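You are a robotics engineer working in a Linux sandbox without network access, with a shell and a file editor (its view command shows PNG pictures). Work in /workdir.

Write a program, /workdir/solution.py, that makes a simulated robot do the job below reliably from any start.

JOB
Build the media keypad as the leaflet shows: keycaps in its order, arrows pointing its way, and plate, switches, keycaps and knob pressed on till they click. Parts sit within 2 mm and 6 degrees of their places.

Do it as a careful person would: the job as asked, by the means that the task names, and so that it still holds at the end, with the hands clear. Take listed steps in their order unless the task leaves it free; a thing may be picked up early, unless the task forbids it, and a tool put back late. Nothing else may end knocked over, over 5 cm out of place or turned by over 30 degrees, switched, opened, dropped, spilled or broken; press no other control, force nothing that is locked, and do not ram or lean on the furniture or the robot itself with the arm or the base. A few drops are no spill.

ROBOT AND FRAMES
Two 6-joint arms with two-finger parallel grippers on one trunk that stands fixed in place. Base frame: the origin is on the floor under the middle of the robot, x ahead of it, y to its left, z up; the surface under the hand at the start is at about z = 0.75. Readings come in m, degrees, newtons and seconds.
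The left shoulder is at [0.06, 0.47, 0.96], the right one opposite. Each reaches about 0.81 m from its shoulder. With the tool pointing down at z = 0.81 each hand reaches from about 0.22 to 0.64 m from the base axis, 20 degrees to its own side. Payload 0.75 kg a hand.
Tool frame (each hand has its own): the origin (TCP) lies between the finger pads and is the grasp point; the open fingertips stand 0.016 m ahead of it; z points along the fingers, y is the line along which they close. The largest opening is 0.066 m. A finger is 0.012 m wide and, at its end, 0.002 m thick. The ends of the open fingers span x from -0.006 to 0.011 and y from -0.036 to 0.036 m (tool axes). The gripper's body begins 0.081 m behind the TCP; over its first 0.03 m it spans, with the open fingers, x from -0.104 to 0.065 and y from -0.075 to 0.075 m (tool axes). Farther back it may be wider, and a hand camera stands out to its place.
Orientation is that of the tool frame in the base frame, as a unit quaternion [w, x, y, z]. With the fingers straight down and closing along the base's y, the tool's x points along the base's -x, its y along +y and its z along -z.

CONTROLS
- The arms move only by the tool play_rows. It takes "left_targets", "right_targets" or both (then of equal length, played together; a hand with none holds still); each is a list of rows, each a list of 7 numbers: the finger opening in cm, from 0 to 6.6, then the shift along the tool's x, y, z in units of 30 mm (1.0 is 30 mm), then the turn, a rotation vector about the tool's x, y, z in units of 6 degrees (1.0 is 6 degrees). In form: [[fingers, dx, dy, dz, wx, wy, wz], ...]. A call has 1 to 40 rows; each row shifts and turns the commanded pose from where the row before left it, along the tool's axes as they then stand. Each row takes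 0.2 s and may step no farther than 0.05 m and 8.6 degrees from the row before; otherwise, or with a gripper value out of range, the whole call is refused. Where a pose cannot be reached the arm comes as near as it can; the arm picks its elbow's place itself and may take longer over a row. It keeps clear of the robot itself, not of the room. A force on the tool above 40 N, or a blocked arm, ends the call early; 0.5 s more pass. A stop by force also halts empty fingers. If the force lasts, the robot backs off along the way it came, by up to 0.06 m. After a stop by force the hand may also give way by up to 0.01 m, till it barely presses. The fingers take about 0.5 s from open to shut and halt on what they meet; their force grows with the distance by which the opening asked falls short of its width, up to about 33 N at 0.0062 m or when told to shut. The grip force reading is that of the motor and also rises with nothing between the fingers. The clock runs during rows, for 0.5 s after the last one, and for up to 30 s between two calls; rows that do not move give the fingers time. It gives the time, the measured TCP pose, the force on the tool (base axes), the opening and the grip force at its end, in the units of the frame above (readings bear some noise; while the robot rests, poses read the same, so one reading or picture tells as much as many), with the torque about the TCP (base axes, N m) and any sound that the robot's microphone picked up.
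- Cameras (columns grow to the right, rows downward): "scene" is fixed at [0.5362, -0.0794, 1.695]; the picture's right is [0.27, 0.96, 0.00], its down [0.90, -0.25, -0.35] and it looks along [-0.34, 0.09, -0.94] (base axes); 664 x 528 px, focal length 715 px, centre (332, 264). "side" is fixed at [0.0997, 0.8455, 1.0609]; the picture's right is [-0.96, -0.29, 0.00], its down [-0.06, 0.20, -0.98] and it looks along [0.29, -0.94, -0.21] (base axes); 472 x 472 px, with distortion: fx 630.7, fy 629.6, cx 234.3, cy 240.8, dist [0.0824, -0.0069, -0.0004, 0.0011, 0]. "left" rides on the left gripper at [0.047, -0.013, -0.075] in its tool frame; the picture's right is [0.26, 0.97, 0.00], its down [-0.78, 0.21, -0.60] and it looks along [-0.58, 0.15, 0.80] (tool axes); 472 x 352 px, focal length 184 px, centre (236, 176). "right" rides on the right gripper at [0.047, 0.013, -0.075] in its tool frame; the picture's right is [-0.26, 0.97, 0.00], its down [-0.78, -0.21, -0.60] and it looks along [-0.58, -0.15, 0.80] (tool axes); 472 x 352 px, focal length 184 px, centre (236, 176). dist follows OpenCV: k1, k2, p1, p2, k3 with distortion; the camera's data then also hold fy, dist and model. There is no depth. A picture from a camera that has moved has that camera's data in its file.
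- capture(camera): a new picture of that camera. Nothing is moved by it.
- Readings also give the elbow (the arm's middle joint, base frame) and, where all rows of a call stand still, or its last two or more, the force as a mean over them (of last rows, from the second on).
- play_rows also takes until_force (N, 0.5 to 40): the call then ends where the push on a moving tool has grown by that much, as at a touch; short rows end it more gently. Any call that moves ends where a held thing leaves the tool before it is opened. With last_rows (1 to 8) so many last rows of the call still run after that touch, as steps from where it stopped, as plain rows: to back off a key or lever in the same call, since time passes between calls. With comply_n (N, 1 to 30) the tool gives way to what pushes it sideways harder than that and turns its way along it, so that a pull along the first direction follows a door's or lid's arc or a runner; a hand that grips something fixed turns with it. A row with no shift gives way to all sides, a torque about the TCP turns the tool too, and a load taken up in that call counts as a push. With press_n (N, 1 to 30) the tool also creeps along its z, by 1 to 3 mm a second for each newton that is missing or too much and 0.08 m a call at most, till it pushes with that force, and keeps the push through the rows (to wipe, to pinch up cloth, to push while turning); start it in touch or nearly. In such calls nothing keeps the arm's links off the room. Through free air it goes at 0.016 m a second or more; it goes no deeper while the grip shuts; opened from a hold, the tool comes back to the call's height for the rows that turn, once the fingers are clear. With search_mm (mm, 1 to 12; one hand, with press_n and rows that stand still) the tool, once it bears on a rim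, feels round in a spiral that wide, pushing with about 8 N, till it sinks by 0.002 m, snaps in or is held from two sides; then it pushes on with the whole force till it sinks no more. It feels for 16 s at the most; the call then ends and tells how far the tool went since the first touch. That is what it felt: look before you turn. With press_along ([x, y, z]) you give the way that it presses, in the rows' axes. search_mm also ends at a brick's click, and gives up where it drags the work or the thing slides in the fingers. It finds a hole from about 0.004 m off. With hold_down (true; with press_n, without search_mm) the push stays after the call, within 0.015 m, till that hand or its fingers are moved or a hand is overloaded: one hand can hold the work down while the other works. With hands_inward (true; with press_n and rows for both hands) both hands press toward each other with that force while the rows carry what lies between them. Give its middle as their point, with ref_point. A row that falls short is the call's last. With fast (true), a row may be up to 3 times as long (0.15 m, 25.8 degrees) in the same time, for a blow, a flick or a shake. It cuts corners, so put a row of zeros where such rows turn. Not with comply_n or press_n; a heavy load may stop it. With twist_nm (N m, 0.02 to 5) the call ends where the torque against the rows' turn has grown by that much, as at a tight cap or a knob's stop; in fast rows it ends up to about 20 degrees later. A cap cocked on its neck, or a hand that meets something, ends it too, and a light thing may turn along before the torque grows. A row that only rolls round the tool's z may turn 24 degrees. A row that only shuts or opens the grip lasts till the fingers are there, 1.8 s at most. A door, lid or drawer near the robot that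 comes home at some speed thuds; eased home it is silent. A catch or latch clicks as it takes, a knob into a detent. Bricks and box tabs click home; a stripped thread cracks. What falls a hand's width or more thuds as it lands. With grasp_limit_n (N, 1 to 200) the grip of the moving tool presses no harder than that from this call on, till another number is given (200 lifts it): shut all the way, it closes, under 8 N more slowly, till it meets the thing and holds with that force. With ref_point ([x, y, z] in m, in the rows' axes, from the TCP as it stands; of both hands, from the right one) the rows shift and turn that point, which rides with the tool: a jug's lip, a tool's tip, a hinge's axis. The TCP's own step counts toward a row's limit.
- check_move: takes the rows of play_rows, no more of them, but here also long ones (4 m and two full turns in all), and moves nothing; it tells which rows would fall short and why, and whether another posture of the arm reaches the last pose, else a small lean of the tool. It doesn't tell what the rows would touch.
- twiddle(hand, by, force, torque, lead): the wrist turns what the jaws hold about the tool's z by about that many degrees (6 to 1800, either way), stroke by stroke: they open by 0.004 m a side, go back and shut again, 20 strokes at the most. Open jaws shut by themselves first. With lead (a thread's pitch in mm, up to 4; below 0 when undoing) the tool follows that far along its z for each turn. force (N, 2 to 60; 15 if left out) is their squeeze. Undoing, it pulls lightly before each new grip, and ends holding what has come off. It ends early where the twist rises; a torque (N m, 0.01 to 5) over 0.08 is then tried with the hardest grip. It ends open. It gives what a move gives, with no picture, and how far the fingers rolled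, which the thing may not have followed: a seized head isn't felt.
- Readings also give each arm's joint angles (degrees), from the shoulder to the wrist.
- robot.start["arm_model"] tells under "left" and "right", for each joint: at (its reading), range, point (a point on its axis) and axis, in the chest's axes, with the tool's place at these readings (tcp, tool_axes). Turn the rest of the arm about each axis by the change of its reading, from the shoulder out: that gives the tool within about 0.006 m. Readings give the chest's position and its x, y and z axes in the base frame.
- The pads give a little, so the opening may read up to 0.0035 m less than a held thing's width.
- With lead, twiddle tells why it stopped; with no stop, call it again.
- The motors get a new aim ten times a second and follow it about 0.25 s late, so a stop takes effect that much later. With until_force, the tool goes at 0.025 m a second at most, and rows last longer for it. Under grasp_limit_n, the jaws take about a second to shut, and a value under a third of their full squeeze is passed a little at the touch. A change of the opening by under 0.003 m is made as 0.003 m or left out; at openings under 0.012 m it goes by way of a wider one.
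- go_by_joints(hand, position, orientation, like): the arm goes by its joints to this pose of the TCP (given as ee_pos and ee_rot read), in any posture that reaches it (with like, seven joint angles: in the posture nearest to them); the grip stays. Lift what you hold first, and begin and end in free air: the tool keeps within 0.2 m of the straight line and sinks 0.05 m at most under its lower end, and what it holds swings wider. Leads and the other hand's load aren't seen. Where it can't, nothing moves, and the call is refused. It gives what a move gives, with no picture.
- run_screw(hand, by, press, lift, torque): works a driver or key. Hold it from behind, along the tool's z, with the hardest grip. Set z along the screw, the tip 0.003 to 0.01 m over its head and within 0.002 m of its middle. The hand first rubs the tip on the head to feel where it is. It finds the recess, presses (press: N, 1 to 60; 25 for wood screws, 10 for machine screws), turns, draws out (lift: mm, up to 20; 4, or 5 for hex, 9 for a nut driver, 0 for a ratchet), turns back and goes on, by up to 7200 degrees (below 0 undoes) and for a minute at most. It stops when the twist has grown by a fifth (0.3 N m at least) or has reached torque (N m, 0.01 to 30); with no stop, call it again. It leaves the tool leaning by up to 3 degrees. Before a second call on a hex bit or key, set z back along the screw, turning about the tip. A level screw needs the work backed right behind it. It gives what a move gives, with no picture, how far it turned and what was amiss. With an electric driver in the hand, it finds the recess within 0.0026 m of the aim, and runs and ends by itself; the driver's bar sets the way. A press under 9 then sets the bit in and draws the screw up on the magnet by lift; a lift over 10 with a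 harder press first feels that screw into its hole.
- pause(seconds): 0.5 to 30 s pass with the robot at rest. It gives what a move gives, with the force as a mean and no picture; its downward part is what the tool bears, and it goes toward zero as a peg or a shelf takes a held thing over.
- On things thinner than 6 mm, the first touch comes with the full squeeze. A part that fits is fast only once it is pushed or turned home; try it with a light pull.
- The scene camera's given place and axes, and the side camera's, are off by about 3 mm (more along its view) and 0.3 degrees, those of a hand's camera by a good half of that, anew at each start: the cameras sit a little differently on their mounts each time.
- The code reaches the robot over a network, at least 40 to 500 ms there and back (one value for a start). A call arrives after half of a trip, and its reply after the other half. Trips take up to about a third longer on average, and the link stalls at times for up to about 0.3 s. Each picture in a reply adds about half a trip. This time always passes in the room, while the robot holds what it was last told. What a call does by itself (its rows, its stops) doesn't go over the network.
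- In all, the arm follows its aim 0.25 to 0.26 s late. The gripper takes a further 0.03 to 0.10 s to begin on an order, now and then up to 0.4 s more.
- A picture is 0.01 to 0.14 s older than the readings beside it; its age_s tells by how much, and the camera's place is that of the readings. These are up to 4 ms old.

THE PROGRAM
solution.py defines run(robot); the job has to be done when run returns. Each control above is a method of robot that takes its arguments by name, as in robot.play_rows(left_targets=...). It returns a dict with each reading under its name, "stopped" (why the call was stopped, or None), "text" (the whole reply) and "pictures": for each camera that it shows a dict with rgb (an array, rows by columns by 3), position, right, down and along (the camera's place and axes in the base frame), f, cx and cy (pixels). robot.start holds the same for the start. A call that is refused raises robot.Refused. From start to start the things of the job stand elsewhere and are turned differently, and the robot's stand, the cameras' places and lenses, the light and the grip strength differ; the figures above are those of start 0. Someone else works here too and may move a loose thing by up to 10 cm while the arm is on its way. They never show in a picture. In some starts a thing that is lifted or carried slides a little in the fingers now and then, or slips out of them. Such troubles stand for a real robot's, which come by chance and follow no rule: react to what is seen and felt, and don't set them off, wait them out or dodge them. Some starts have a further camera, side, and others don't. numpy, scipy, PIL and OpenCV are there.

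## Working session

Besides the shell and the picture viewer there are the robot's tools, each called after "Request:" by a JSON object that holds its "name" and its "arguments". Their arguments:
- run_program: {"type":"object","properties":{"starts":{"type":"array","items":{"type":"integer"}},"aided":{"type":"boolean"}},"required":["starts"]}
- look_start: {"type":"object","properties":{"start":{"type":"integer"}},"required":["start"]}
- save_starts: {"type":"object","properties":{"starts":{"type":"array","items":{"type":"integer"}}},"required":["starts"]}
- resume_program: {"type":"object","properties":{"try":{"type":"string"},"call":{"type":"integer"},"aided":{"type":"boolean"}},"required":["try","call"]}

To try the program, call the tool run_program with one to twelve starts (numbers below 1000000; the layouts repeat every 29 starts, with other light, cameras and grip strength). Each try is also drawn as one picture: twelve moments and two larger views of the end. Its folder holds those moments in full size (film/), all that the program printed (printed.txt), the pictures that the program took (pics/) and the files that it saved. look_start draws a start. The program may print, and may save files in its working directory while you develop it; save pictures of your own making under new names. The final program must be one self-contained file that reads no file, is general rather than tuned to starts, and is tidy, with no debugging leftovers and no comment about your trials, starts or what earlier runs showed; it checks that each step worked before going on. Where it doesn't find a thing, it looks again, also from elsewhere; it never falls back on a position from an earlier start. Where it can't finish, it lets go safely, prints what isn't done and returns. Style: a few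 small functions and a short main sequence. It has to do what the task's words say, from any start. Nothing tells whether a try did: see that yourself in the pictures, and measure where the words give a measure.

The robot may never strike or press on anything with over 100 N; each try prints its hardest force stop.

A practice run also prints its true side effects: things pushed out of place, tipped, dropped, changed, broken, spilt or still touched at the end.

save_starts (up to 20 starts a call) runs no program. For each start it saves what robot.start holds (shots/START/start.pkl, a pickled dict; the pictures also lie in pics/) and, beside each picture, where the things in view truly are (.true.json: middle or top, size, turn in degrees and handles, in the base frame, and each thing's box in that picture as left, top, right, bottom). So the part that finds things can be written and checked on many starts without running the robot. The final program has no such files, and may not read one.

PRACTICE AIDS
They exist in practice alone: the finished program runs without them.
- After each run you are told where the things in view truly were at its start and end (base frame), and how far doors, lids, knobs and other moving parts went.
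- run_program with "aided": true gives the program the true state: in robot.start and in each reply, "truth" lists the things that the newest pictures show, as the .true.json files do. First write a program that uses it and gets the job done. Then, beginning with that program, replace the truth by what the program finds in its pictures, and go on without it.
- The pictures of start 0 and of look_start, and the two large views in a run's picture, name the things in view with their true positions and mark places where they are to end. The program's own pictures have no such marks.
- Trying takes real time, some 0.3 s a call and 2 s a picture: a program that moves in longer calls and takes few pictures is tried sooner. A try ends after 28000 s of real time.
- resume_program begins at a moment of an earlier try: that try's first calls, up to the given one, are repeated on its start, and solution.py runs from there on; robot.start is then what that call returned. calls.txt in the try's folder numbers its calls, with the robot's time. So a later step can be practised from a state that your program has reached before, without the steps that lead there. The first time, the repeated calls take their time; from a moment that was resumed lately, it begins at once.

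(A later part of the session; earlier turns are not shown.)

```bash
cd /workdir && cat src/l_build.py
```

```text
# ---------------------------------------------------------------- moving the long parts

CIRCUIT_SEAT, PLATE_SEAT, PLATE_REST, PIN_TOP = 19.2, 20.6, 21.5, 25
KEY_TWINS = shift(KEY_X[:, None, None] * MM * X) @ HALF_TURNS @ shift(-KEY_X[2] * MM * X)     # moves that lay key on key
ASIDE = np.array([(0, 0)] * 5 + [(size * x, size * y) for size in (0.8, 1.6) for x, y in ((1, 0), (-1, 0), (0, 1), (0, -1))]) * MM


def lower(arm, goal, entry):
    """Lowers the held part, which meets its counterpart `entry` mm above the goal; gives how many mm above it stays."""
    arm.settle(raised(goal, entry + 2.5), -Z)
    for height in np.linspace(entry - 2, -1, 2 if entry < 8 else 4):
        arm.slide(raised(goal, height), 1.5 * MM)
        above = (arm.pose - goal)[2, 3] / MM
        if above > height + 5:
            break
    return above


def look_along(bench, part, tool, height):
    """A picture of the whole length of a long part, with the hand turned as `tool` is if that can be."""
    arm, level = bench.use(bench.left), flat(*carry(part.pose, np.median(part.edges[:, 2]) * Z), yaw_of(part.pose))
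    offsets, faults = np.array([[-38, 25], [-18, 40], [2, 10]]), np.array([[0, 8], [4, 10], [8, 16]])     # along it and across
    poses = np.array([level @ QUARTER_TURNS[i] @ gripping(height, x=x[i % 2]) for x in offsets for i in range(4)])
    arm.grip, relief = 62 * MM, bench.relief()
    costs = effort(arm, poses, relief, arm.grip) - 20 * poses[:, :3, 0] @ tool[:3, 0] + np.tile(faults, 2).ravel()
    if costs.min() == np.inf:
        raise Trouble(f"the left hand cannot get over the {part.name}")
    travel(arm, poses[np.argmin(costs)], relief)
    return arm.look()


def measure_big(bench, part, tool):
    view = look_along(bench, part, tool, 30)
    (pose, quality), (_, reversed_quality) = [locate(view, part.edges, guess, (3, 3, 1, 0.3, 0.6, 1)) for guess in part.pose @ HALF_TURNS]
    if quality < max(0.3, reversed_quality - 0.08):
        part.lost = True
        raise Trouble(f"the {part.name} is no longer where it was")
    part.pose = pose


def fit_leaning(bench, part, guess, eye):
    """Looks closely at a part whose height and tilt a view from afar left open; gives how well it fits, and its pose."""
    part.pose, ray = guess, eye - guess[:3, 3]
    view = look_along(bench, part, guess, 50)
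    height, roll, pitch = np.mgrid[-5:26:5, -15:16:15, -12:13:4].reshape(3, -1)
    guesses = shift(np.outer(height, ray / ray[2] * MM)) @ guess @ turn(np.c_[roll, pitch, 0 * roll] * DEG) @ HALF_TURNS[:, None]
    for _ in range(2):
        fits = [refine([view], part.edges, each, (2, 2, 2, 5, 2, 1.5)) for each in guesses.reshape(-1, 4, 4)]
        pose, quality = max(fits, key=lambda fit: fit[1])
        guesses = pose @ KEY_TWINS
    return quality + 0.3 * part.painted(view, part.paint_in(view, bench.board), pose), pose


def find_big(bench, part):
    """Finds a long part that fell or was moved: roughly from afar, then with the hand camera."""
    fits = [(0, part.pose)]
    for view in overviews(bench, [bench.left]):
        for guess in bench.spot_big(view, part):
            with suppress(Trouble):
                fits.append(fit_leaning(bench, part, guess, view.pose[:3, 3]))
            score, part.pose = max(fits, key=lambda fit: fit[0])
            if score > 0.8 - 0.05 * len(fits):
                part.lost = False
                return
    raise Trouble(f"the {part.name} is not to be found")


def measure_held_big(arm):
    """Brings the pose of the held long part up to date; it may have swung about the fingertips."""
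    arm.check_hold()
    view, fits = arm.look(), []
    for swing in (0, -6, 6, -12, 12, -18, 18, -25, 25):
        guess = arm.pose @ shift(FINGERTIP) @ about(Y, swing * DEG) @ shift(-FINGERTIP) @ arm.held
        pose, quality = locate(view, arm.part.edges, guess, (2.5, 1, 1.5, 1, 2, 1))
        fits.append((quality - 0.05 * bool(swing), pose))
        if quality > 0.45:
            break
    arm.held = inv(arm.pose) @ max(fits, key=lambda fit: fit[0])[1]


def lay_down(bench, part, place, entry=6):
    """Lays the held long part on the place, trying again a little aside where it catches."""
    arm = bench.left
    travel(arm, raised(place @ inv(arm.held), 25), bench.relief(without=part))
    for aside in ASIDE:
        arm.slide(raised(place @ inv(arm.held), entry + 7))
        measure_held_big(arm)
        goal = place @ shift([*aside, 0]) @ inv(arm.held)
        if lower(arm, goal, entry) < entry / 2 + 0.5:
            break
    arm.release()
    part.pose, part.lost = place, False
    arm.slide(backed(goal, 35))


def choose_big_grasp(bench, part, places, by_handle, off_middle):
    """The least cost of taking a long part to one of the places; that place's number; the grasp, its width and middle."""
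    arm, steps = bench.left, np.arange(-2, 3)
    x, width, hold = part.handle if by_handle else (0, part.width, part.hold)
    if by_handle:
        grasps = shift(x * MM * X) @ QUARTER_TURNS[1::2] @ gripping(hold, 10 * steps[:, None] * DEG)
    else:
        grasps = HALF_TURNS @ shift(15 * steps[:, None, None] * MM * X) @ gripping(hold)
    grasps = grasps.reshape(-1, 4, 4)
    costs = effort(arm, raised(part.pose @ grasps, 5), bench.relief(without=part), (width + 12) * MM).clip(0, 99)
    costs += strain(arm, part.pose @ grasps) + (np.repeat(steps, 2) - off_middle * np.sign(-grasps[:, 0, 0])) ** 2
    costs = costs + strain(arm, places[:, None] @ grasps)
    place, grasp = np.unravel_index(np.argmin(costs), costs.shape)
    return costs.min(), place, grasps[grasp], width, np.array([x, 0, hold + 2]) * MM


def lift_big(bench, part, grasp, width, middle):
    arm = bench.left
    measure_big(bench, part, part.pose @ grasp)
    arm.grip, goal = (width + 12) * MM, part.pose @ grasp
    arm.shunned.append(goal)
    travel(arm, backed(goal, APPROACH), bench.relief())
    arm.slide(backed(goal, 16))
    arm.settle(backed(goal, 10), goal[:3, 2], MM)
    arm.slide(goal, 3 * MM)
    part.lost = True
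    arm.take(part, part.pose, width, middle)
    arm.slide(raised(arm.pose, 40))


def take_big(bench, part, places, base=None, by_handle=(False,), off_middle=0):
    """Lifts a long part for the handiest of these places, which lie on the part `base` if one is given; gives that place."""
    frame = lambda: base.pose if base else np.eye(4)
    options = [choose_big_grasp(bench, part, frame() @ places, way, off_middle) for way in by_handle]
    cost, number, grasp, width, middle = min(options, key=lambda option: option[0])
    if cost == np.inf:
        part.lost = True
        raise Trouble(f"the left hand cannot get at the {part.name}")
    if base:
        measure_big(bench, base, base.pose @ places[number] @ grasp)
    lift_big(bench, part, grasp, width, middle)
    return frame() @ places[number]


def too_far(bench, poses):
    """By how many mm the keypad at these poses would lie beyond where the left hand works well."""
    return np.maximum(gap(carry(poses, at_height(oblong(110, 1), 0)), bench.left.shoulder).max(-1) / MM - 520, 0)


def mat_places(bench, part):
    """Places for a long part on the mat, the one under it first, and what each costs for being cramped."""
    x, y, yaw = np.mgrid[-200:100:8, -70:71:8, 0:180:15].reshape(3, -1)
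    places = bench.board @ shift(np.c_[x, y, 0 * x] * MM) @ about(Z, yaw * DEG)
    places = np.vstack([[flat(*part.pose[:2, 3], MAT_Z, yaw_of(part.pose))], places])
    body = carry(places, at_height(np.vstack([along_outline(oblong(160, y), 8) for y in (1, 24, 46)]), 1))
    room = bench.relief(without=part).room(body)
    costs = 16 * np.exp(-room / 3)
    costs[1:] += 999 * ((room < 2) | (off_board(bench.board, body).max(1) > 0))[1:]
    return places, costs


def handy_places(bench):
    """A clear place for the keypad within good reach, either way round, and as near as may be to where it is."""
    places, costs = mat_places(bench, bench.keypad)
    costs += too_far(bench, places) / 5 + gap(places[:, :3, 3], places[0, :3, 3]) / (50 * MM)
    return places[np.argmin(costs)] @ HALF_TURNS


def draw_keypad_near(bench):
    keypad = bench.keypad
    if too_far(bench, keypad.pose) > 40:
        places = handy_places(bench)
        if too_far(bench, places[0]) < too_far(bench, keypad.pose) - 10:
            lay_down(bench, keypad, take_big(bench, keypad, places))


def tip_off(bench, off_middle):
    """Tilts the keypad to both sides, low over the mat, so that whatever lies loose on it slides off."""
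    arm, keypad = bench.left, bench.keypad
    place = take_big(bench, keypad, handy_places(bench), off_middle=off_middle)
    relief = bench.relief(without=keypad)
    x, y, height, yaw = np.mgrid[-200:201:25, -20:21:20, 70:101:15, 0:360:30].reshape(4, -1)
    spots = carry(bench.board, np.c_[x, y, height] * MM)
    apart = gap(spots[:, None], carry(place, keypad.corners)).min(1) / MM
    for side in (-1, 1):
        points = np.vstack([hand_points(arm.width), carry(arm.held, keypad.corners)])
        poses = pointing_down(spots, yaw * DEG) @ about(X, side * np.array([[0], [25], [50], [70]]) * DEG)
        q = arm.joints_for(poses)
        able = ((q > LOWEST + np.array([0, 0, 32, 0, 30, 0]) * DEG) & (q < HIGHEST) & (abs(q - q[0]) < 2)).all((0, 2))
        able[able] = (relief.room(carry(raised(poses[1:, able], -12), points)) >= 3).all(0)
        best = np.argmax(999 * able + np.minimum(apart, 110) - height - abs(x) / 5 - abs(y) / 2)
        if able[best]:
            travel(arm, poses[0, best], relief)
            arm.play(arm.aim_for(q[[1, 2, 3, 3, 3, 3, 3, 3, 2, 1, 0], best]))
            measure_held_big(arm)
    lay_down(bench, keypad, place)
    bench.survey()


def back_on_stands(bench, part):
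    if not part.on_stands():
        by_handle = (True, False) if part.hold > 0 else (True,)       # a thin part's sides give no hold on the mat
        lay_down(bench, part, take_big(bench, part, part.home @ HALF_TURNS, by_handle=by_handle))


def put_on_pins(bench, part, base, places, entry):
    """Takes the part from its stands and lays it over the case's pins, at one of these places on the base."""
    place = take_big(bench, part, places, base)
    lay_down(bench, part, place, entry)
    measure_big(bench, part, bench.left.pose)
    if not part.lies_at(place):
        raise Trouble(f"the {part.name} does not lie on its pins")


# ---------------------------------------------------------------- building the keypad

def push_till_click(arm, most, clicks):
    """Pushes down with up to about `most` newtons till more than `clicks` were heard; gives the lowest z of the tool."""
    rest, levels = arm.joints, [arm.pose[2, 3]]
    with suppress(Stopped):
        for force in range(14, most + 1, 6):
            if arm.clicks <= clicks and np.ptp(levels) < 7 * MM:
                arm.push(rest, force, 3)
                levels.append(arm.pose[2, 3])
    arm.push(rest, 0)
    return min(levels)


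def press_on(arm, top, width, force=56):
    """Presses on this spot with the fingertips this far apart; tells whether it clicked or else is firm at its height."""
    poses, clicks = top @ HALF_TURNS @ gripping(0), arm.clicks
    goal = poses[np.argmin(abs(arm.joints_for(poses) - arm.joints).max(1))]
    arm.slide(raised(goal, 14))
    arm.set_grip(width * MM)
    arm.settle(raised(goal, 7), -Z)
    arm.slide(goal, 2 * MM)
    lowest = push_till_click(arm, force, clicks)
    arm.slide(raised(goal, 20))
    return arm.clicks > clicks or -2 * MM < goal[2, 3] - lowest < 3 * MM


def lifted(edges, height, x=0):
    return edges + np.pad([x * MM, 0, height * MM], (0, 13))


def fit_circuit_board(bench):
    back_on_stands(bench, bench.circuit)
    draw_keypad_near(bench)
    put_on_pins(bench, bench.circuit, bench.keypad, raised(HALF_TURNS, CIRCUIT_SEAT), PIN_TOP - CIRCUIT_SEAT)


def fit_plate(bench):
    arm, (plate, circuit, keypad) = bench.left, bench.big
    if not arm.clicks:
        back_on_stands(bench, plate)
        measure_big(bench, circuit, arm.pose)
        if not circuit.lies_at(raised(keypad.pose @ HALF_TURNS, CIRCUIT_SEAT)):
            fit_circuit_board(bench)
        put_on_pins(bench, plate, circuit, raised(HALF_TURNS[:1], PLATE_REST - CIRCUIT_SEAT), PIN_TOP - PLATE_REST)
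        if not press_on(arm, raised(circuit.pose, PLATE_SEAT + 5 - CIRCUIT_SEAT), 28):
            raise Trouble("the plate did not go down")
    keypad.name, keypad.pose, keypad.edges = "keypad", raised(plate.pose, -PLATE_REST), lifted(PLATE_EDGES, PLATE_SEAT)
    keypad.blocks += [(oblong(160, 46), PLATE_SEAT + 5), (disc(16, KNOB_X), CIRCUIT_SEAT + 20)]
    bench.big = [keypad]


def look_at_seat(bench, seat, give):
    """Measures the held part and the keypad in one picture; gives the keypad's pose, whose height may `give` so many mm."""
    arm, keypad = bench.left, bench.keypad
    view = arm.look()
    measure_held(arm, view)
    view.hide(carry(inv(arm.true_mount()) @ arm.held, arm.part.corners))
    pose, quality = locate(view, keypad.edges, keypad.pose, (2, 2, give, 0.4, 0.4, 1), keypad.pose @ seat)
    if quality < 0.25:
        keypad.lost = True
        raise Trouble("the keypad is no longer where it was")
    return pose


def line_up(bench, seat, goal):
    """Holds the part over its seat and looks at both; gives a better goal for the tool."""
    arm = bench.left
    arm.slide(raised(goal, arm.part.entry + 6))
    bench.keypad.pose = look_at_seat(bench, seat, 0.5)
    for tool in seated_tools(bench, seat):
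        if tool[:3, 0] @ goal[:3, 0] > 0.8:
            return tool
    raise Trouble(f"the {arm.part.name} has turned in the fingers")


def has_entered(bench, seat, leeway):
    """Whether a picture shows the held part near enough to its seat to be pushed home."""
    arm = bench.left
    x, y, z = (inv(look_at_seat(bench, seat, 2) @ seat) @ arm.pose @ arm.held)[:3, 3] / MM
    return np.hypot(x, y) + max(z, 0) < arm.part.play + leeway


def sits_true(bench, kind, seat, share):
    """Whether a picture shows this share of the edges of such a part, squarely in the seat."""
    view, keypad = bench.left.look(), bench.keypad
    place = locate(view, keypad.edges, keypad.pose, (2, 2, 2, 0.4, 0.4, 1), keypad.pose @ seat)[0] @ seat
    pose, quality = locate(view, kind.edges, place, (2, 2, 0.3, 1, 1, 2))
    return quality > share and gap(pose[:3, 3], place[:3, 3]) < 1.5 * MM


def press_home(bench, kind, seat):
    """Presses on the part in the seat; tells whether it clicked, or else both feels and looks right."""
    arm, clicks = bench.left, bench.left.clicks
    firm = press_on(arm, raised(bench.keypad.pose @ seat, kind.top), kind.width - 10)
    return arm.clicks > clicks or firm and sits_true(bench, kind, seat, 0.3)


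def has_stayed(bench, kind, seat):
    """Whether a part that clicked is still in its seat: plainly to be seen there, or else to be felt."""
    top = raised(bench.keypad.pose @ seat, kind.top)
    return sits_true(bench, kind, seat, 0.5) or press_on(bench.left, top, kind.width - 10, 14)


def insert(bench, seat, goal):
    """Pushes the held part into its seat till it clicks, trying again a little aside where it catches."""
    arm, keypad, kind = bench.left, bench.keypad, bench.left.part
    travel(arm, raised(goal, kind.entry + 20), bench.relief(without=keypad))
    for tried, aside in enumerate(ASIDE):
        goal, clicks = line_up(bench, seat, goal), arm.clicks
        lower(arm, shift(rotate(keypad.pose, np.r_[aside, 0])) @ goal, kind.entry)
        if arm.clicks > clicks or has_entered(bench, seat, tried / 4):
            push_till_click(arm, 32, clicks)
            if arm.clicks > clicks or has_entered(bench, seat, tried / 4 + 0.3):
                break
    else:
        raise Trouble(f"the {kind.name} would not go in")
    arm.release()
    arm.slide(raised(goal, 22))
    if not (arm.clicks > clicks and has_stayed(bench, kind, seat) or press_home(bench, kind, seat)):
        raise Trouble(f"the {kind.name} is not fast in its seat")


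def put_right(bench, kind, seat):
    """Clears the keypad of loose parts. If one has stayed in the seat, presses it home; tells whether one has."""
    bench.tips += 1
    tip_off(bench, np.sign(seat[0, 3]) * (-1) ** bench.tips)
    measure_big(bench, bench.keypad, bench.keypad.pose @ gripping(0))
    return press_home(bench, kind, seat)


def fit_small(bench, kind, x):
    keypad, seat = bench.keypad, shift(np.array([x, 0, kind.seat]) * MM)
    draw_keypad_near(bench)
    try:
        if bench.wary:
            find(bench, kind, sum(KEY_X >= x) if kind is SWITCH else 1)
        bench.wary = False
        insert(bench, seat, fetch(bench, kind, seat))
    except Missing:
        if not put_right(bench, kind, seat):
            raise
    own = lifted(kind.edges, kind.seat, x)
    covered = (abs(keypad.edges[:, :2] / MM - [x, 0]) < kind.width / 2 + 0.5).all(1)
    keypad.edges = np.vstack([keypad.edges[~covered], own[own[:, 2] > (PLATE_SEAT + 5.1) * MM]])
    keypad.blocks.append((oblong(kind.width, x=x), kind.seat + kind.corners[:, 2].max() / MM))


# ---------------------------------------------------------------- the whole job

def free_hands(bench):
    """Lifts both hands clear and puts down what they hold."""
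    for arm in bench.arms:
        if arm.part and not arm.holds():
            arm.release()
        arm.slide(raised(arm.pose, 30))
        if isinstance(arm.part, Big):
            lay_down(bench, arm.part, arm.part.pose)
        elif arm.part:
            set_down(bench, arm)


def recover(bench):
    bench.wary = True
    free_hands(bench)
    for part in bench.big:
        if part.lost:
            find_big(bench, part)
    bench.survey()


def attempt(bench, step, arguments, tries=8):
    """Does the step; after any trouble it frees the hands, looks at everything anew and tries again."""
    for tried in range(1, tries + 1):
        try:
            if tried > 1 and step is not Bench.get_ready:
                recover(bench)
            return step(bench, *arguments)
        except Trouble:
            if tried == tries:
                raise


def run(robot):
    bench = Bench(robot)
    steps = [("finding the parts", Bench.get_ready), ("the circuit board", fit_circuit_board), ("the plate", fit_plate)]
    steps += [(f"switch {number}", fit_small, SWITCH, x) for number, x in enumerate(KEY_X, 1)]
    steps += [(f"the {kind.name}", fit_small, kind, x) for kind, x in zip(KEYCAPS + [KNOB], [*KEY_X, KNOB_X])]
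    for done, (_, step, *arguments) in enumerate(steps):
        try:
            attempt(bench, step, arguments)
        except Trouble as trouble:
            print(f"Stopped, as {trouble}. Not done:", ", ".join(name for name, *_ in steps[done:]))
            if not done:
                return
            with suppress(Trouble):
                free_hands(bench)
            break
    with suppress(Trouble):
        bench.park(*bench.arms)
```

```bash
cd /workdir && cat src/d_arm.py && cat exp/trace.py
```

```text
# ---------------------------------------------------------------- the arms

UPPER_ARM, FOREARM, HAND = np.array([0.0595, 0, 0.3]), 0.3, 0.1997
LOWEST = np.array([-170, -100, 28, -120, 14, -170]) * DEG
HIGHEST = np.array([170, 66, 170, 120, 122, 170]) * DEG
SAG = np.array([0, -0.95, -0.55, 0, 0, 0]) * DEG
FRICTION = np.array([0.28, 0.62, 0.36, 0.13, 0.1, 0.28]) * DEG
USUAL_LEAD = np.array([SAG - FRICTION, SAG + FRICTION])     # of the aim, for joints that turn down and up
STIFFNESS = np.array([43, 265, 227, 10.4, 37.1, 10.4])
FINGERTIP = np.array([3.5, 0, 16]) * MM
ERROR_SPREAD = np.r_[np.array([1, 1, 1, 2.5, 2.5, 3]) * DEG, [2 * MM] * 3, [0.15 * DEG] * 3, 6 * MM, 6 * MM, 2 * MM]


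def finger_corners(side, width):
    """The corners of one finger in the tool frame."""
    profile = [(-1.5, 0, 16), (8.5, 0, 16), (-1.5, 2.5, 16), (8.5, 2.5, 16), (-22, 5, -40), (31, 5, -36),
               (-20, 31, -42), (21, 28, -38), (-22, 5, -80), (24, 5, -80), (-22, 33, -80), (33, 33, -55)]
    return (np.array(profile) * MM + [0, width / 2, 0]) * [1, side, 1]


def rows_needed(poses):
    """Into how many rows the way through these evenly spaced poses has to be split."""
    steps = inv(poses[:-1]) @ poses[1:]
    sizes = np.linalg.norm(steps[:, :3, 3], axis=1) / (45 * MM), np.linalg.norm(rotation_vector(steps), axis=1) / (8 * DEG)
    return int(np.max(sizes) * len(steps)) + 1


class Arm:
    """One arm. Its poses are true ones: the readings corrected by the errors that `calibrate` finds."""

    def __init__(self, robot, side):
        self.robot, self.side = robot, side
        model = robot.start["arm_model"][side]
        self.shoulder = np.add(model["point"][1], robot.start["chest position"])
        self.handed = np.sign(model["axis"][0][2])
        self.error = np.zeros(15)           # joint offsets, camera mount, shift against the board
        self.lead = USUAL_LEAD
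        self.read(robot.start)
        self.aim, self.grip, self.clicks = self.joints.copy(), self.width, 0
        self.part, self.held, self.span = None, None, 0     # what is in the hand, its pose there, and its width
        self.shunned = []                   # poses of grasps that were begun and did not succeed
        self.mount = inv(self.forward(self.joints)) @ camera_pose(robot.start["pictures"][side])

    def forward(self, q):
        a = np.moveaxis(q, -1, 0)
        return (shift(self.shoulder) @ about(Z, a[0]) @ about(Y, a[1]) @ shift(UPPER_ARM) @ about(Y, a[2])
                @ shift(FOREARM * Z) @ about(Z, a[3]) @ about(Y, a[4]) @ shift(HAND * Z) @ about(Z, a[5]))

    def inverse(self, pose):
        x, y, z = np.moveaxis(pose[..., :3, 3] - HAND * pose[..., :3, 2] - self.shoulder, -1, 0)
        upper, crank = np.linalg.norm(UPPER_ARM), np.arctan2(UPPER_ARM[0], UPPER_ARM[2])
        bend = np.arccos(np.clip((x * x + y * y + z * z - upper ** 2 - FOREARM ** 2) / (2 * upper * FOREARM), -1, 1))
        swing = np.arctan2(y, x)
        pitch = np.arctan2(np.hypot(x, y), z) - np.arctan2(FOREARM * np.sin(bend), upper + FOREARM * np.cos(bend))
        wrist = about(Y, -pitch - bend) @ about(Z, -swing) @ pose
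        return np.stack([swing, pitch - crank, bend + crank, np.arctan2(wrist[..., 1, 2], wrist[..., 0, 2]),
                         tilt_of(wrist), np.arctan2(wrist[..., 2, 1], -wrist[..., 2, 0])], -1)

    def true_pose(self, q, error=None):
        error = self.error if error is None else error
        return shift(error[12:]) @ self.forward(q + error[:6])

    def true_mount(self, error=None):
        error = self.error if error is None else error
        return shift(error[6:9]) @ self.mount @ turn(error[9:12])

    def joints_for(self, pose):
        return self.inverse(shift(-self.error[12:]) @ pose) - self.error[:6]

    def reaches(self, pose):
        q = self.joints_for(pose)
        return ((q > LOWEST) & (q < HIGHEST)).all(-1)

    @property
    def pose(self):
        return self.true_pose(self.joints)

    def read(self, reply):
        w, *xyz = reply[self.side + "_ee_rot"]
        self.joints = self.inverse(shift(reply[self.side + "_ee_pos"]) @ turn(Rotation.from_quat([*xyz, w]).as_rotvec()))
        self.width, self.force = reply[self.side + "_width"], np.array(reply[self.side + "_wrist_force"])
        self.reply = reply

    def snap(self):
        """A picture of the hand camera, and the joints at which it was taken."""
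        picture = self.robot.capture(camera=self.side)["pictures"][self.side]
        return picture, self.joints

    def view(self, picture, q):
        fingers = [carry(inv(self.true_mount()), finger_corners(side, self.width)) for side in (-1, 1)]
        return View(picture, self.true_pose(q) @ self.true_mount(), fingers)

    def look(self):
        return self.view(*self.snap())

    def aim_for(self, q, sense=0):
        """The aim that brings the joints to q against weight and friction, when they turn in this sense (-1 to 1)."""
        reach = gap(backed(self.forward(q), HAND / MM)[..., :3, 3], self.shoulder)
        load = 1 + np.multiply.outer((reach - 0.4) / 0.55, [0, 1, 1, 0, 0, 0])
        return q + load * (self.lead.mean(0) + sense * (self.lead[1] - self.lead[0]) / 2)

    def order(self, control, aim, **arguments):
        """Calls one of the robot's controls that leaves the joints with this aim."""
        try:
            reply = control(**arguments)
        except self.robot.Refused as refusal:
            raise Declined(f"the {self.side} arm refused a move: {refusal}")
        self.read(reply)
        sounds = reply["text"].partition("heard")[2]
        self.clicks += ("snap" in sounds or "click" in sounds) - ("pop" in sounds)      # a part pops as it comes off again
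        self.aim = self.joints if reply["stopped"] else aim
        if reply["stopped"]:
            raise Stopped(f"the {self.side} arm was stopped: {reply['stopped']}")

    def swing(self, q):
        """Goes to these joint angles, all joints together."""
        aim = self.aim_for(q)
        pose, d = self.forward(aim), aim / DEG * [self.handed, 1, 1, self.handed, 1, self.handed]
        *xyz, w = Rotation.from_matrix(pose[:3, :3]).as_quat()
        try:
            self.order(self.robot.go_by_joints, aim, hand=self.side, position=pose[:3, 3].tolist(), orientation=[w, *xyz],
                       like=[*d[:2], 0, *d[2:]])
        except Declined:
            self.play([aim])

    def play(self, aims):
        """Plays rows through these joint aims, with more rows between those that lie far apart."""
        path = [self.aim]
        for aim in aims:
            path += list(np.linspace(path[-1], aim, rows_needed(self.forward(np.linspace(path[-1], aim, 9))) + 1)[1:])
        for first in range(0, len(path) - 1, 40):
            poses = self.forward(np.array(path[first:first + 41]))
            steps = inv(poses[:-1]) @ poses[1:]
            rows = np.c_[np.full(len(steps), min(self.grip * 100, 6.6)), steps[:, :3, 3] / 0.03, rotation_vector(steps) / (6 * DEG)]
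            self.order(self.robot.play_rows, path[first + len(steps)], **{self.side + "_targets": rows.tolist()})

    def slide(self, goal, step=15 * MM):
        """Goes straight to the goal."""
        start = self.pose
        swivel, way = rotation_vector(goal @ inv(start)), goal[:3, 3] - start[:3, 3]
        count = int(np.clip(np.ceil(max(np.linalg.norm(way) / step, np.linalg.norm(swivel) / (6 * DEG))), 1, 39))
        share = np.linspace(0, 1, count + 1)[:, None]
        path = self.joints_for(moved_to(turn(share * swivel) @ start, start[:3, 3] + share * way))
        self.play(self.aim_for(path[1:], np.clip(np.diff(path, axis=0) * count / (0.1 * DEG), -1, 1)))

    def settle(self, goal, onward, within=0.7 * MM):
        """Comes to rest at the goal with each joint turning as it will on its way onward, and learns from each miss."""
        q = self.joints_for(goal)
        way = self.joints_for(moved_to(goal, goal[:3, 3] + 4.5 * MM * onward)) - q
        sense = np.sign(way + np.array([1, 0, 0, 1, 0, 1]) * 0.1 * DEG)
        back, clicks = q - 0.7 * way - sense * 0.25 * DEG, self.clicks
        for gain in (0.65, 0.5, 0.4, 0.3, 0.3, 0.3, 0.3, 0.3, 0.3):
            self.play([self.aim_for(back, -1.3 * sense)] * 2 + list(self.aim_for(np.linspace(back, q, 4)[1:], sense)))
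            lead = self.lead + gain * np.clip(q - self.joints, -DEG, DEG) * np.where([sense < 0, sense > 0], 1, 0.3)
            self.lead = np.clip(lead, USUAL_LEAD - 1.5 * DEG, USUAL_LEAD + 1.5 * DEG)
            miss = (goal - self.pose)[:3, 3]
            if self.clicks > clicks or np.linalg.norm(miss - 0.7 * (miss @ onward) * onward) < within:
                break

    def push(self, rest, force, rows=4):
        """Aims the soft joints past `rest` so that the fingertips press straight down with this force."""
        tips = carry(self.true_pose(rest + np.vstack([np.zeros(6), np.eye(6) * 1e-4])), FINGERTIP)
        aim = self.aim_for(rest) - force * (tips[1:, 2] - tips[0, 2]) / 1e-4 / STIFFNESS
        self.play(np.linspace(self.aim, aim, rows + 1)[1:])

    def set_grip(self, width):
        self.grip = width
        self.play([self.aim])

    def holds(self):
        return self.part is not None and self.span - 3.6 < self.width / MM < self.span + 1.5

    def check_hold(self):
        if not self.holds():
            raise Trouble(f"the {self.part.name} is not in the {self.side} hand as it should be")

    def take(self, part, pose, width, middle):
        """Shuts the fingers on a bit of the part that lies at this pose; they centre that bit between them."""
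        self.set_grip(0)
        held = inv(self.pose) @ pose
        self.part, self.held, self.span = part, shift(-carry(held, middle) * Y) @ held, width
        self.check_hold()
        self.shunned.pop()

    def release(self):
        self.part = None
        self.set_grip((self.span + 11) * MM)


import pickle, sys, time, traceback, functools
np.set_printoptions(precision=2, suppress=True, linewidth=200)
OUT = open('out.txt', 'w', buffering=1); DEPTH = [0]; PICS = []; MOVES = []; STATE = dict(troubles=0, cap=2600, most=9, tag='')
class Enough(Exception): pass
def say(*a): print(' ' * DEPTH[0], *a, file=OUT)
def fmt(T): return '[%s]' % ' '.join('%.1f' % v for v in np.r_[T[:3, 3] / MM, rotation_vector(T) / DEG])
def brief(v):
    if isinstance(v, (Kind, Big)): return v.name
    if isinstance(v, Arm): return v.side
    if isinstance(v, Thing): return 'Thing(%s %s%s)' % (v.kind and v.kind.name, (v.point / MM).round(), '' if v.pose is None else ' T%d' % (tilt_of(v.pose) / DEG))
    if isinstance(v, np.ndarray): return fmt(v) if v.shape == (4, 4) else str(v.round(1)) if v.shape == (3,) else str(v.shape)
    if isinstance(v, float): return '%.3f' % v
    if isinstance(v, tuple): return ' '.join(map(brief, v))
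    return '' if isinstance(v, (Bench, View, Relief, list)) else str(v)
class Spy:
    def __init__(s, robot): s.r = robot; s.n = 0; s.t = 0; s.truth = None; s.start = robot.start; s.Refused = robot.Refused
    def __getattr__(s, name):
        def call(**k):
            if s.n > STATE['cap'] or STATE['troubles'] > STATE['most']: raise Enough('enough')
            try: r = getattr(s.r, name)(**k)
            except s.Refused as e: s.n += 1; say('!! refused', name, str(e)[:150]); raise
            s.n += 1; s.t = r.get('time', s.t)
            if name == 'capture':
                s.truth = r.get('truth'); s.pic = r['pictures'][k['camera']]
                if k['camera'] == 'scene': PICS.append(('scene', s.pic, camera_pose(s.pic), None, None, s.truth, [], 'scene'))
            odd = [l for l in r['text'].split('\n') if 'heard' in l or 'short' in l]
            if odd or r.get('stopped'): say('!!', s.n, odd, r.get('stopped'), r.get('left_wrist_force'))
            return r
        return call
def traced(name, owner=None):
    f = getattr(owner, name) if owner else globals()[name]
    @functools.wraps(f)
    def g(*a, **k):
        say('>', name, '#%d t%.0f' % (SPY.n, SPY.t), brief(tuple(x for x in a if not isinstance(x, np.ndarray)))); DEPTH[0] += 1; STATE['tag'] = name
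        if name in CHECKPOINTS: checkpoint(a[0])
        try: r = f(*a, **k)
        except Trouble as e:
            if not hasattr(e, 'said'): say('TROUBLE', e); print('#%d' % SPY.n, e); e.said = 1; STATE['troubles'] += 1
            raise
        finally: DEPTH[0] -= 1
        if r is not None: say('<', name, brief(r))
        elif name == 'inspect': say('<', brief(a[1]), a[1] in a[0].loose)
        elif name == 'survey': say('<', ' '.join(str((t.point[:2] / MM).round()) + PAINTS[np.argmax(t.paints[:-1])][:3] for t in a[0].loose))
        return r
    setattr(owner, name, g) if owner else globals().__setitem__(name, g)
CHECKPOINTS = ('fit_small', 'fit_plate', 'fit_circuit_board')
def checkpoint(b):
    idx = lambda k: KINDS.index(k) if k else None
    pickle.dump(dict(arms=[{k: v for k, v in vars(a).items() if k not in ('robot', 'part')} for a in b.arms], board=b.board, leaflet=b.leaflet,
        parts=[vars(p) for p in (b.circuit, b.plate, b.keypad)], big=[p.name for p in b.big], loose=[(t.point, t.paints, idx(t.kind), t.pose) for t in b.loose]), open('ck%d.pkl' % SPY.n, 'wb'))
def restore(robot, name):
    S = pickle.load(open('/workdir/runs/' + name, 'rb')); b = Bench.__new__(Bench); b.robot = robot
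    b.arms = b.left, b.right = Arm.__new__(Arm), Arm.__new__(Arm)
    for a, d in zip(b.arms, S['arms']): a.shunned = []; vars(a).update(d); a.robot = robot; a.part = None; a.read(robot.start)
    b.board, b.leaflet = S['board'], S['leaflet']; parts = b.circuit, b.plate, b.keypad = [Big(**{k: v for k, v in d.items() if k != "littered"}) for d in S["parts"]]; b.big = [p for p in parts if p.name in S['big']]
    first = pickle.load(open('/workdir/runs/' + name.split('/')[0] + '/pics.pkl', 'rb'))[0][1]; robot.start.setdefault('pictures', {})['scene'] = first
    b.wary, b.tips, b.first_view = False, 0, View(first); b.loose = [Thing(p, q, None if k is None else KINDS[k], T) for p, q, k, T in S['loose']]
    return b
for n in '''inspect look_over_table pick_up set_down choose_grasp choose_any_grasp move_into_the_open make_room measure_big find_big lay_down move_big put_on_pins
 back_on_stands press_on sits_true has_entered lower fit_circuit_board fit_plate insert fit_small calibrate recover free_hands put_right tip_off take_big choose_big_grasp'''.split():
    if n in globals(): traced(n)
traced('survey', Bench); traced('get_ready', Bench)
locate_ = locate
def locate(view, edges, guess, spread, frame=None):
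    pose, q = locate_(view, edges, guess, spread, frame); who = sys._getframe(1).f_code.co_name
    say(who, 'pic%d q%.2f' % (len(PICS) - 1, q), fmt(inv(guess) @ pose)); PICS[-1][6].append((edges, guess, pose))
    return pose, q
readings_ = readings
def readings(views, *a):
    r = readings_(views, *a); s = sorted(r, key=lambda x: -x[0]); say('pic%d' % (len(PICS) - 1), ' | '.join('%s %.2f T%d' % (k.name[:6], s, tilt_of(p) / DEG) for s, k, p in s[:5]))
    if r: PICS[-1][6].append((s[0][1].edges, s[0][2], s[0][2]))
    return r
look_ = Arm.look
def look(a):
    v = look_(a); PICS.append((STATE.get('tag'), SPY.pic, v.pose, a.pose, a.width, SPY.truth, [], a.side)); return v
Arm.look = look
slide_ = Arm.slide
def slide(a, goal, step=15 * MM):
    slide_(a, goal, step)
    if step < 4 * MM: say('slide', fmt(inv(goal) @ a.pose), 'F', a.force)
Arm.slide = slide
settle_ = Arm.settle
def settle(a, goal, *r):
    n = SPY.n; settle_(a, goal, *r); say('settle', SPY.n - n, fmt(inv(goal) @ a.pose))
Arm.settle = settle
push_ = Arm.push
def push(a, rest, force, rows=4):
    push_(a, rest, force, rows); say('push', force, fmt(inv(a.true_pose(rest)) @ a.pose), 'F', a.force)
Arm.push = push
grip_ = Arm.set_grip
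def set_grip(a, width, **k):
    grip_(a, width, **k)
    if width == 0: say('width', a.width)
Arm.set_grip = set_grip
seat_ = look_at_seat
def look_at_seat(bench, seat, give):
    pose = seat_(bench, seat, give); a = bench.left; say('seen', (inv(pose @ seat) @ a.pose @ a.held)[:3, 3] / MM, 'hold %.1f' % (carry(inv(a.held), FINGERTIP)[2] / MM)); return pose
main_ = run
def run(robot):
    global SPY
    SPY = Spy(robot)
    try: globals().get('main', main_)(SPY)
    except (Trouble, Enough) as e: print('GAVE UP', e)
    except Exception: say(traceback.format_exc()); print(traceback.format_exc().strip().split('\n')[-1])
    say('end #%d t%.0f cpu %.0f pics %d' % (SPY.n, SPY.t, time.process_time(), len(PICS))); print('end #%d' % SPY.n)
    pickle.dump(PICS, open('pics.pkl', 'wb'))
```

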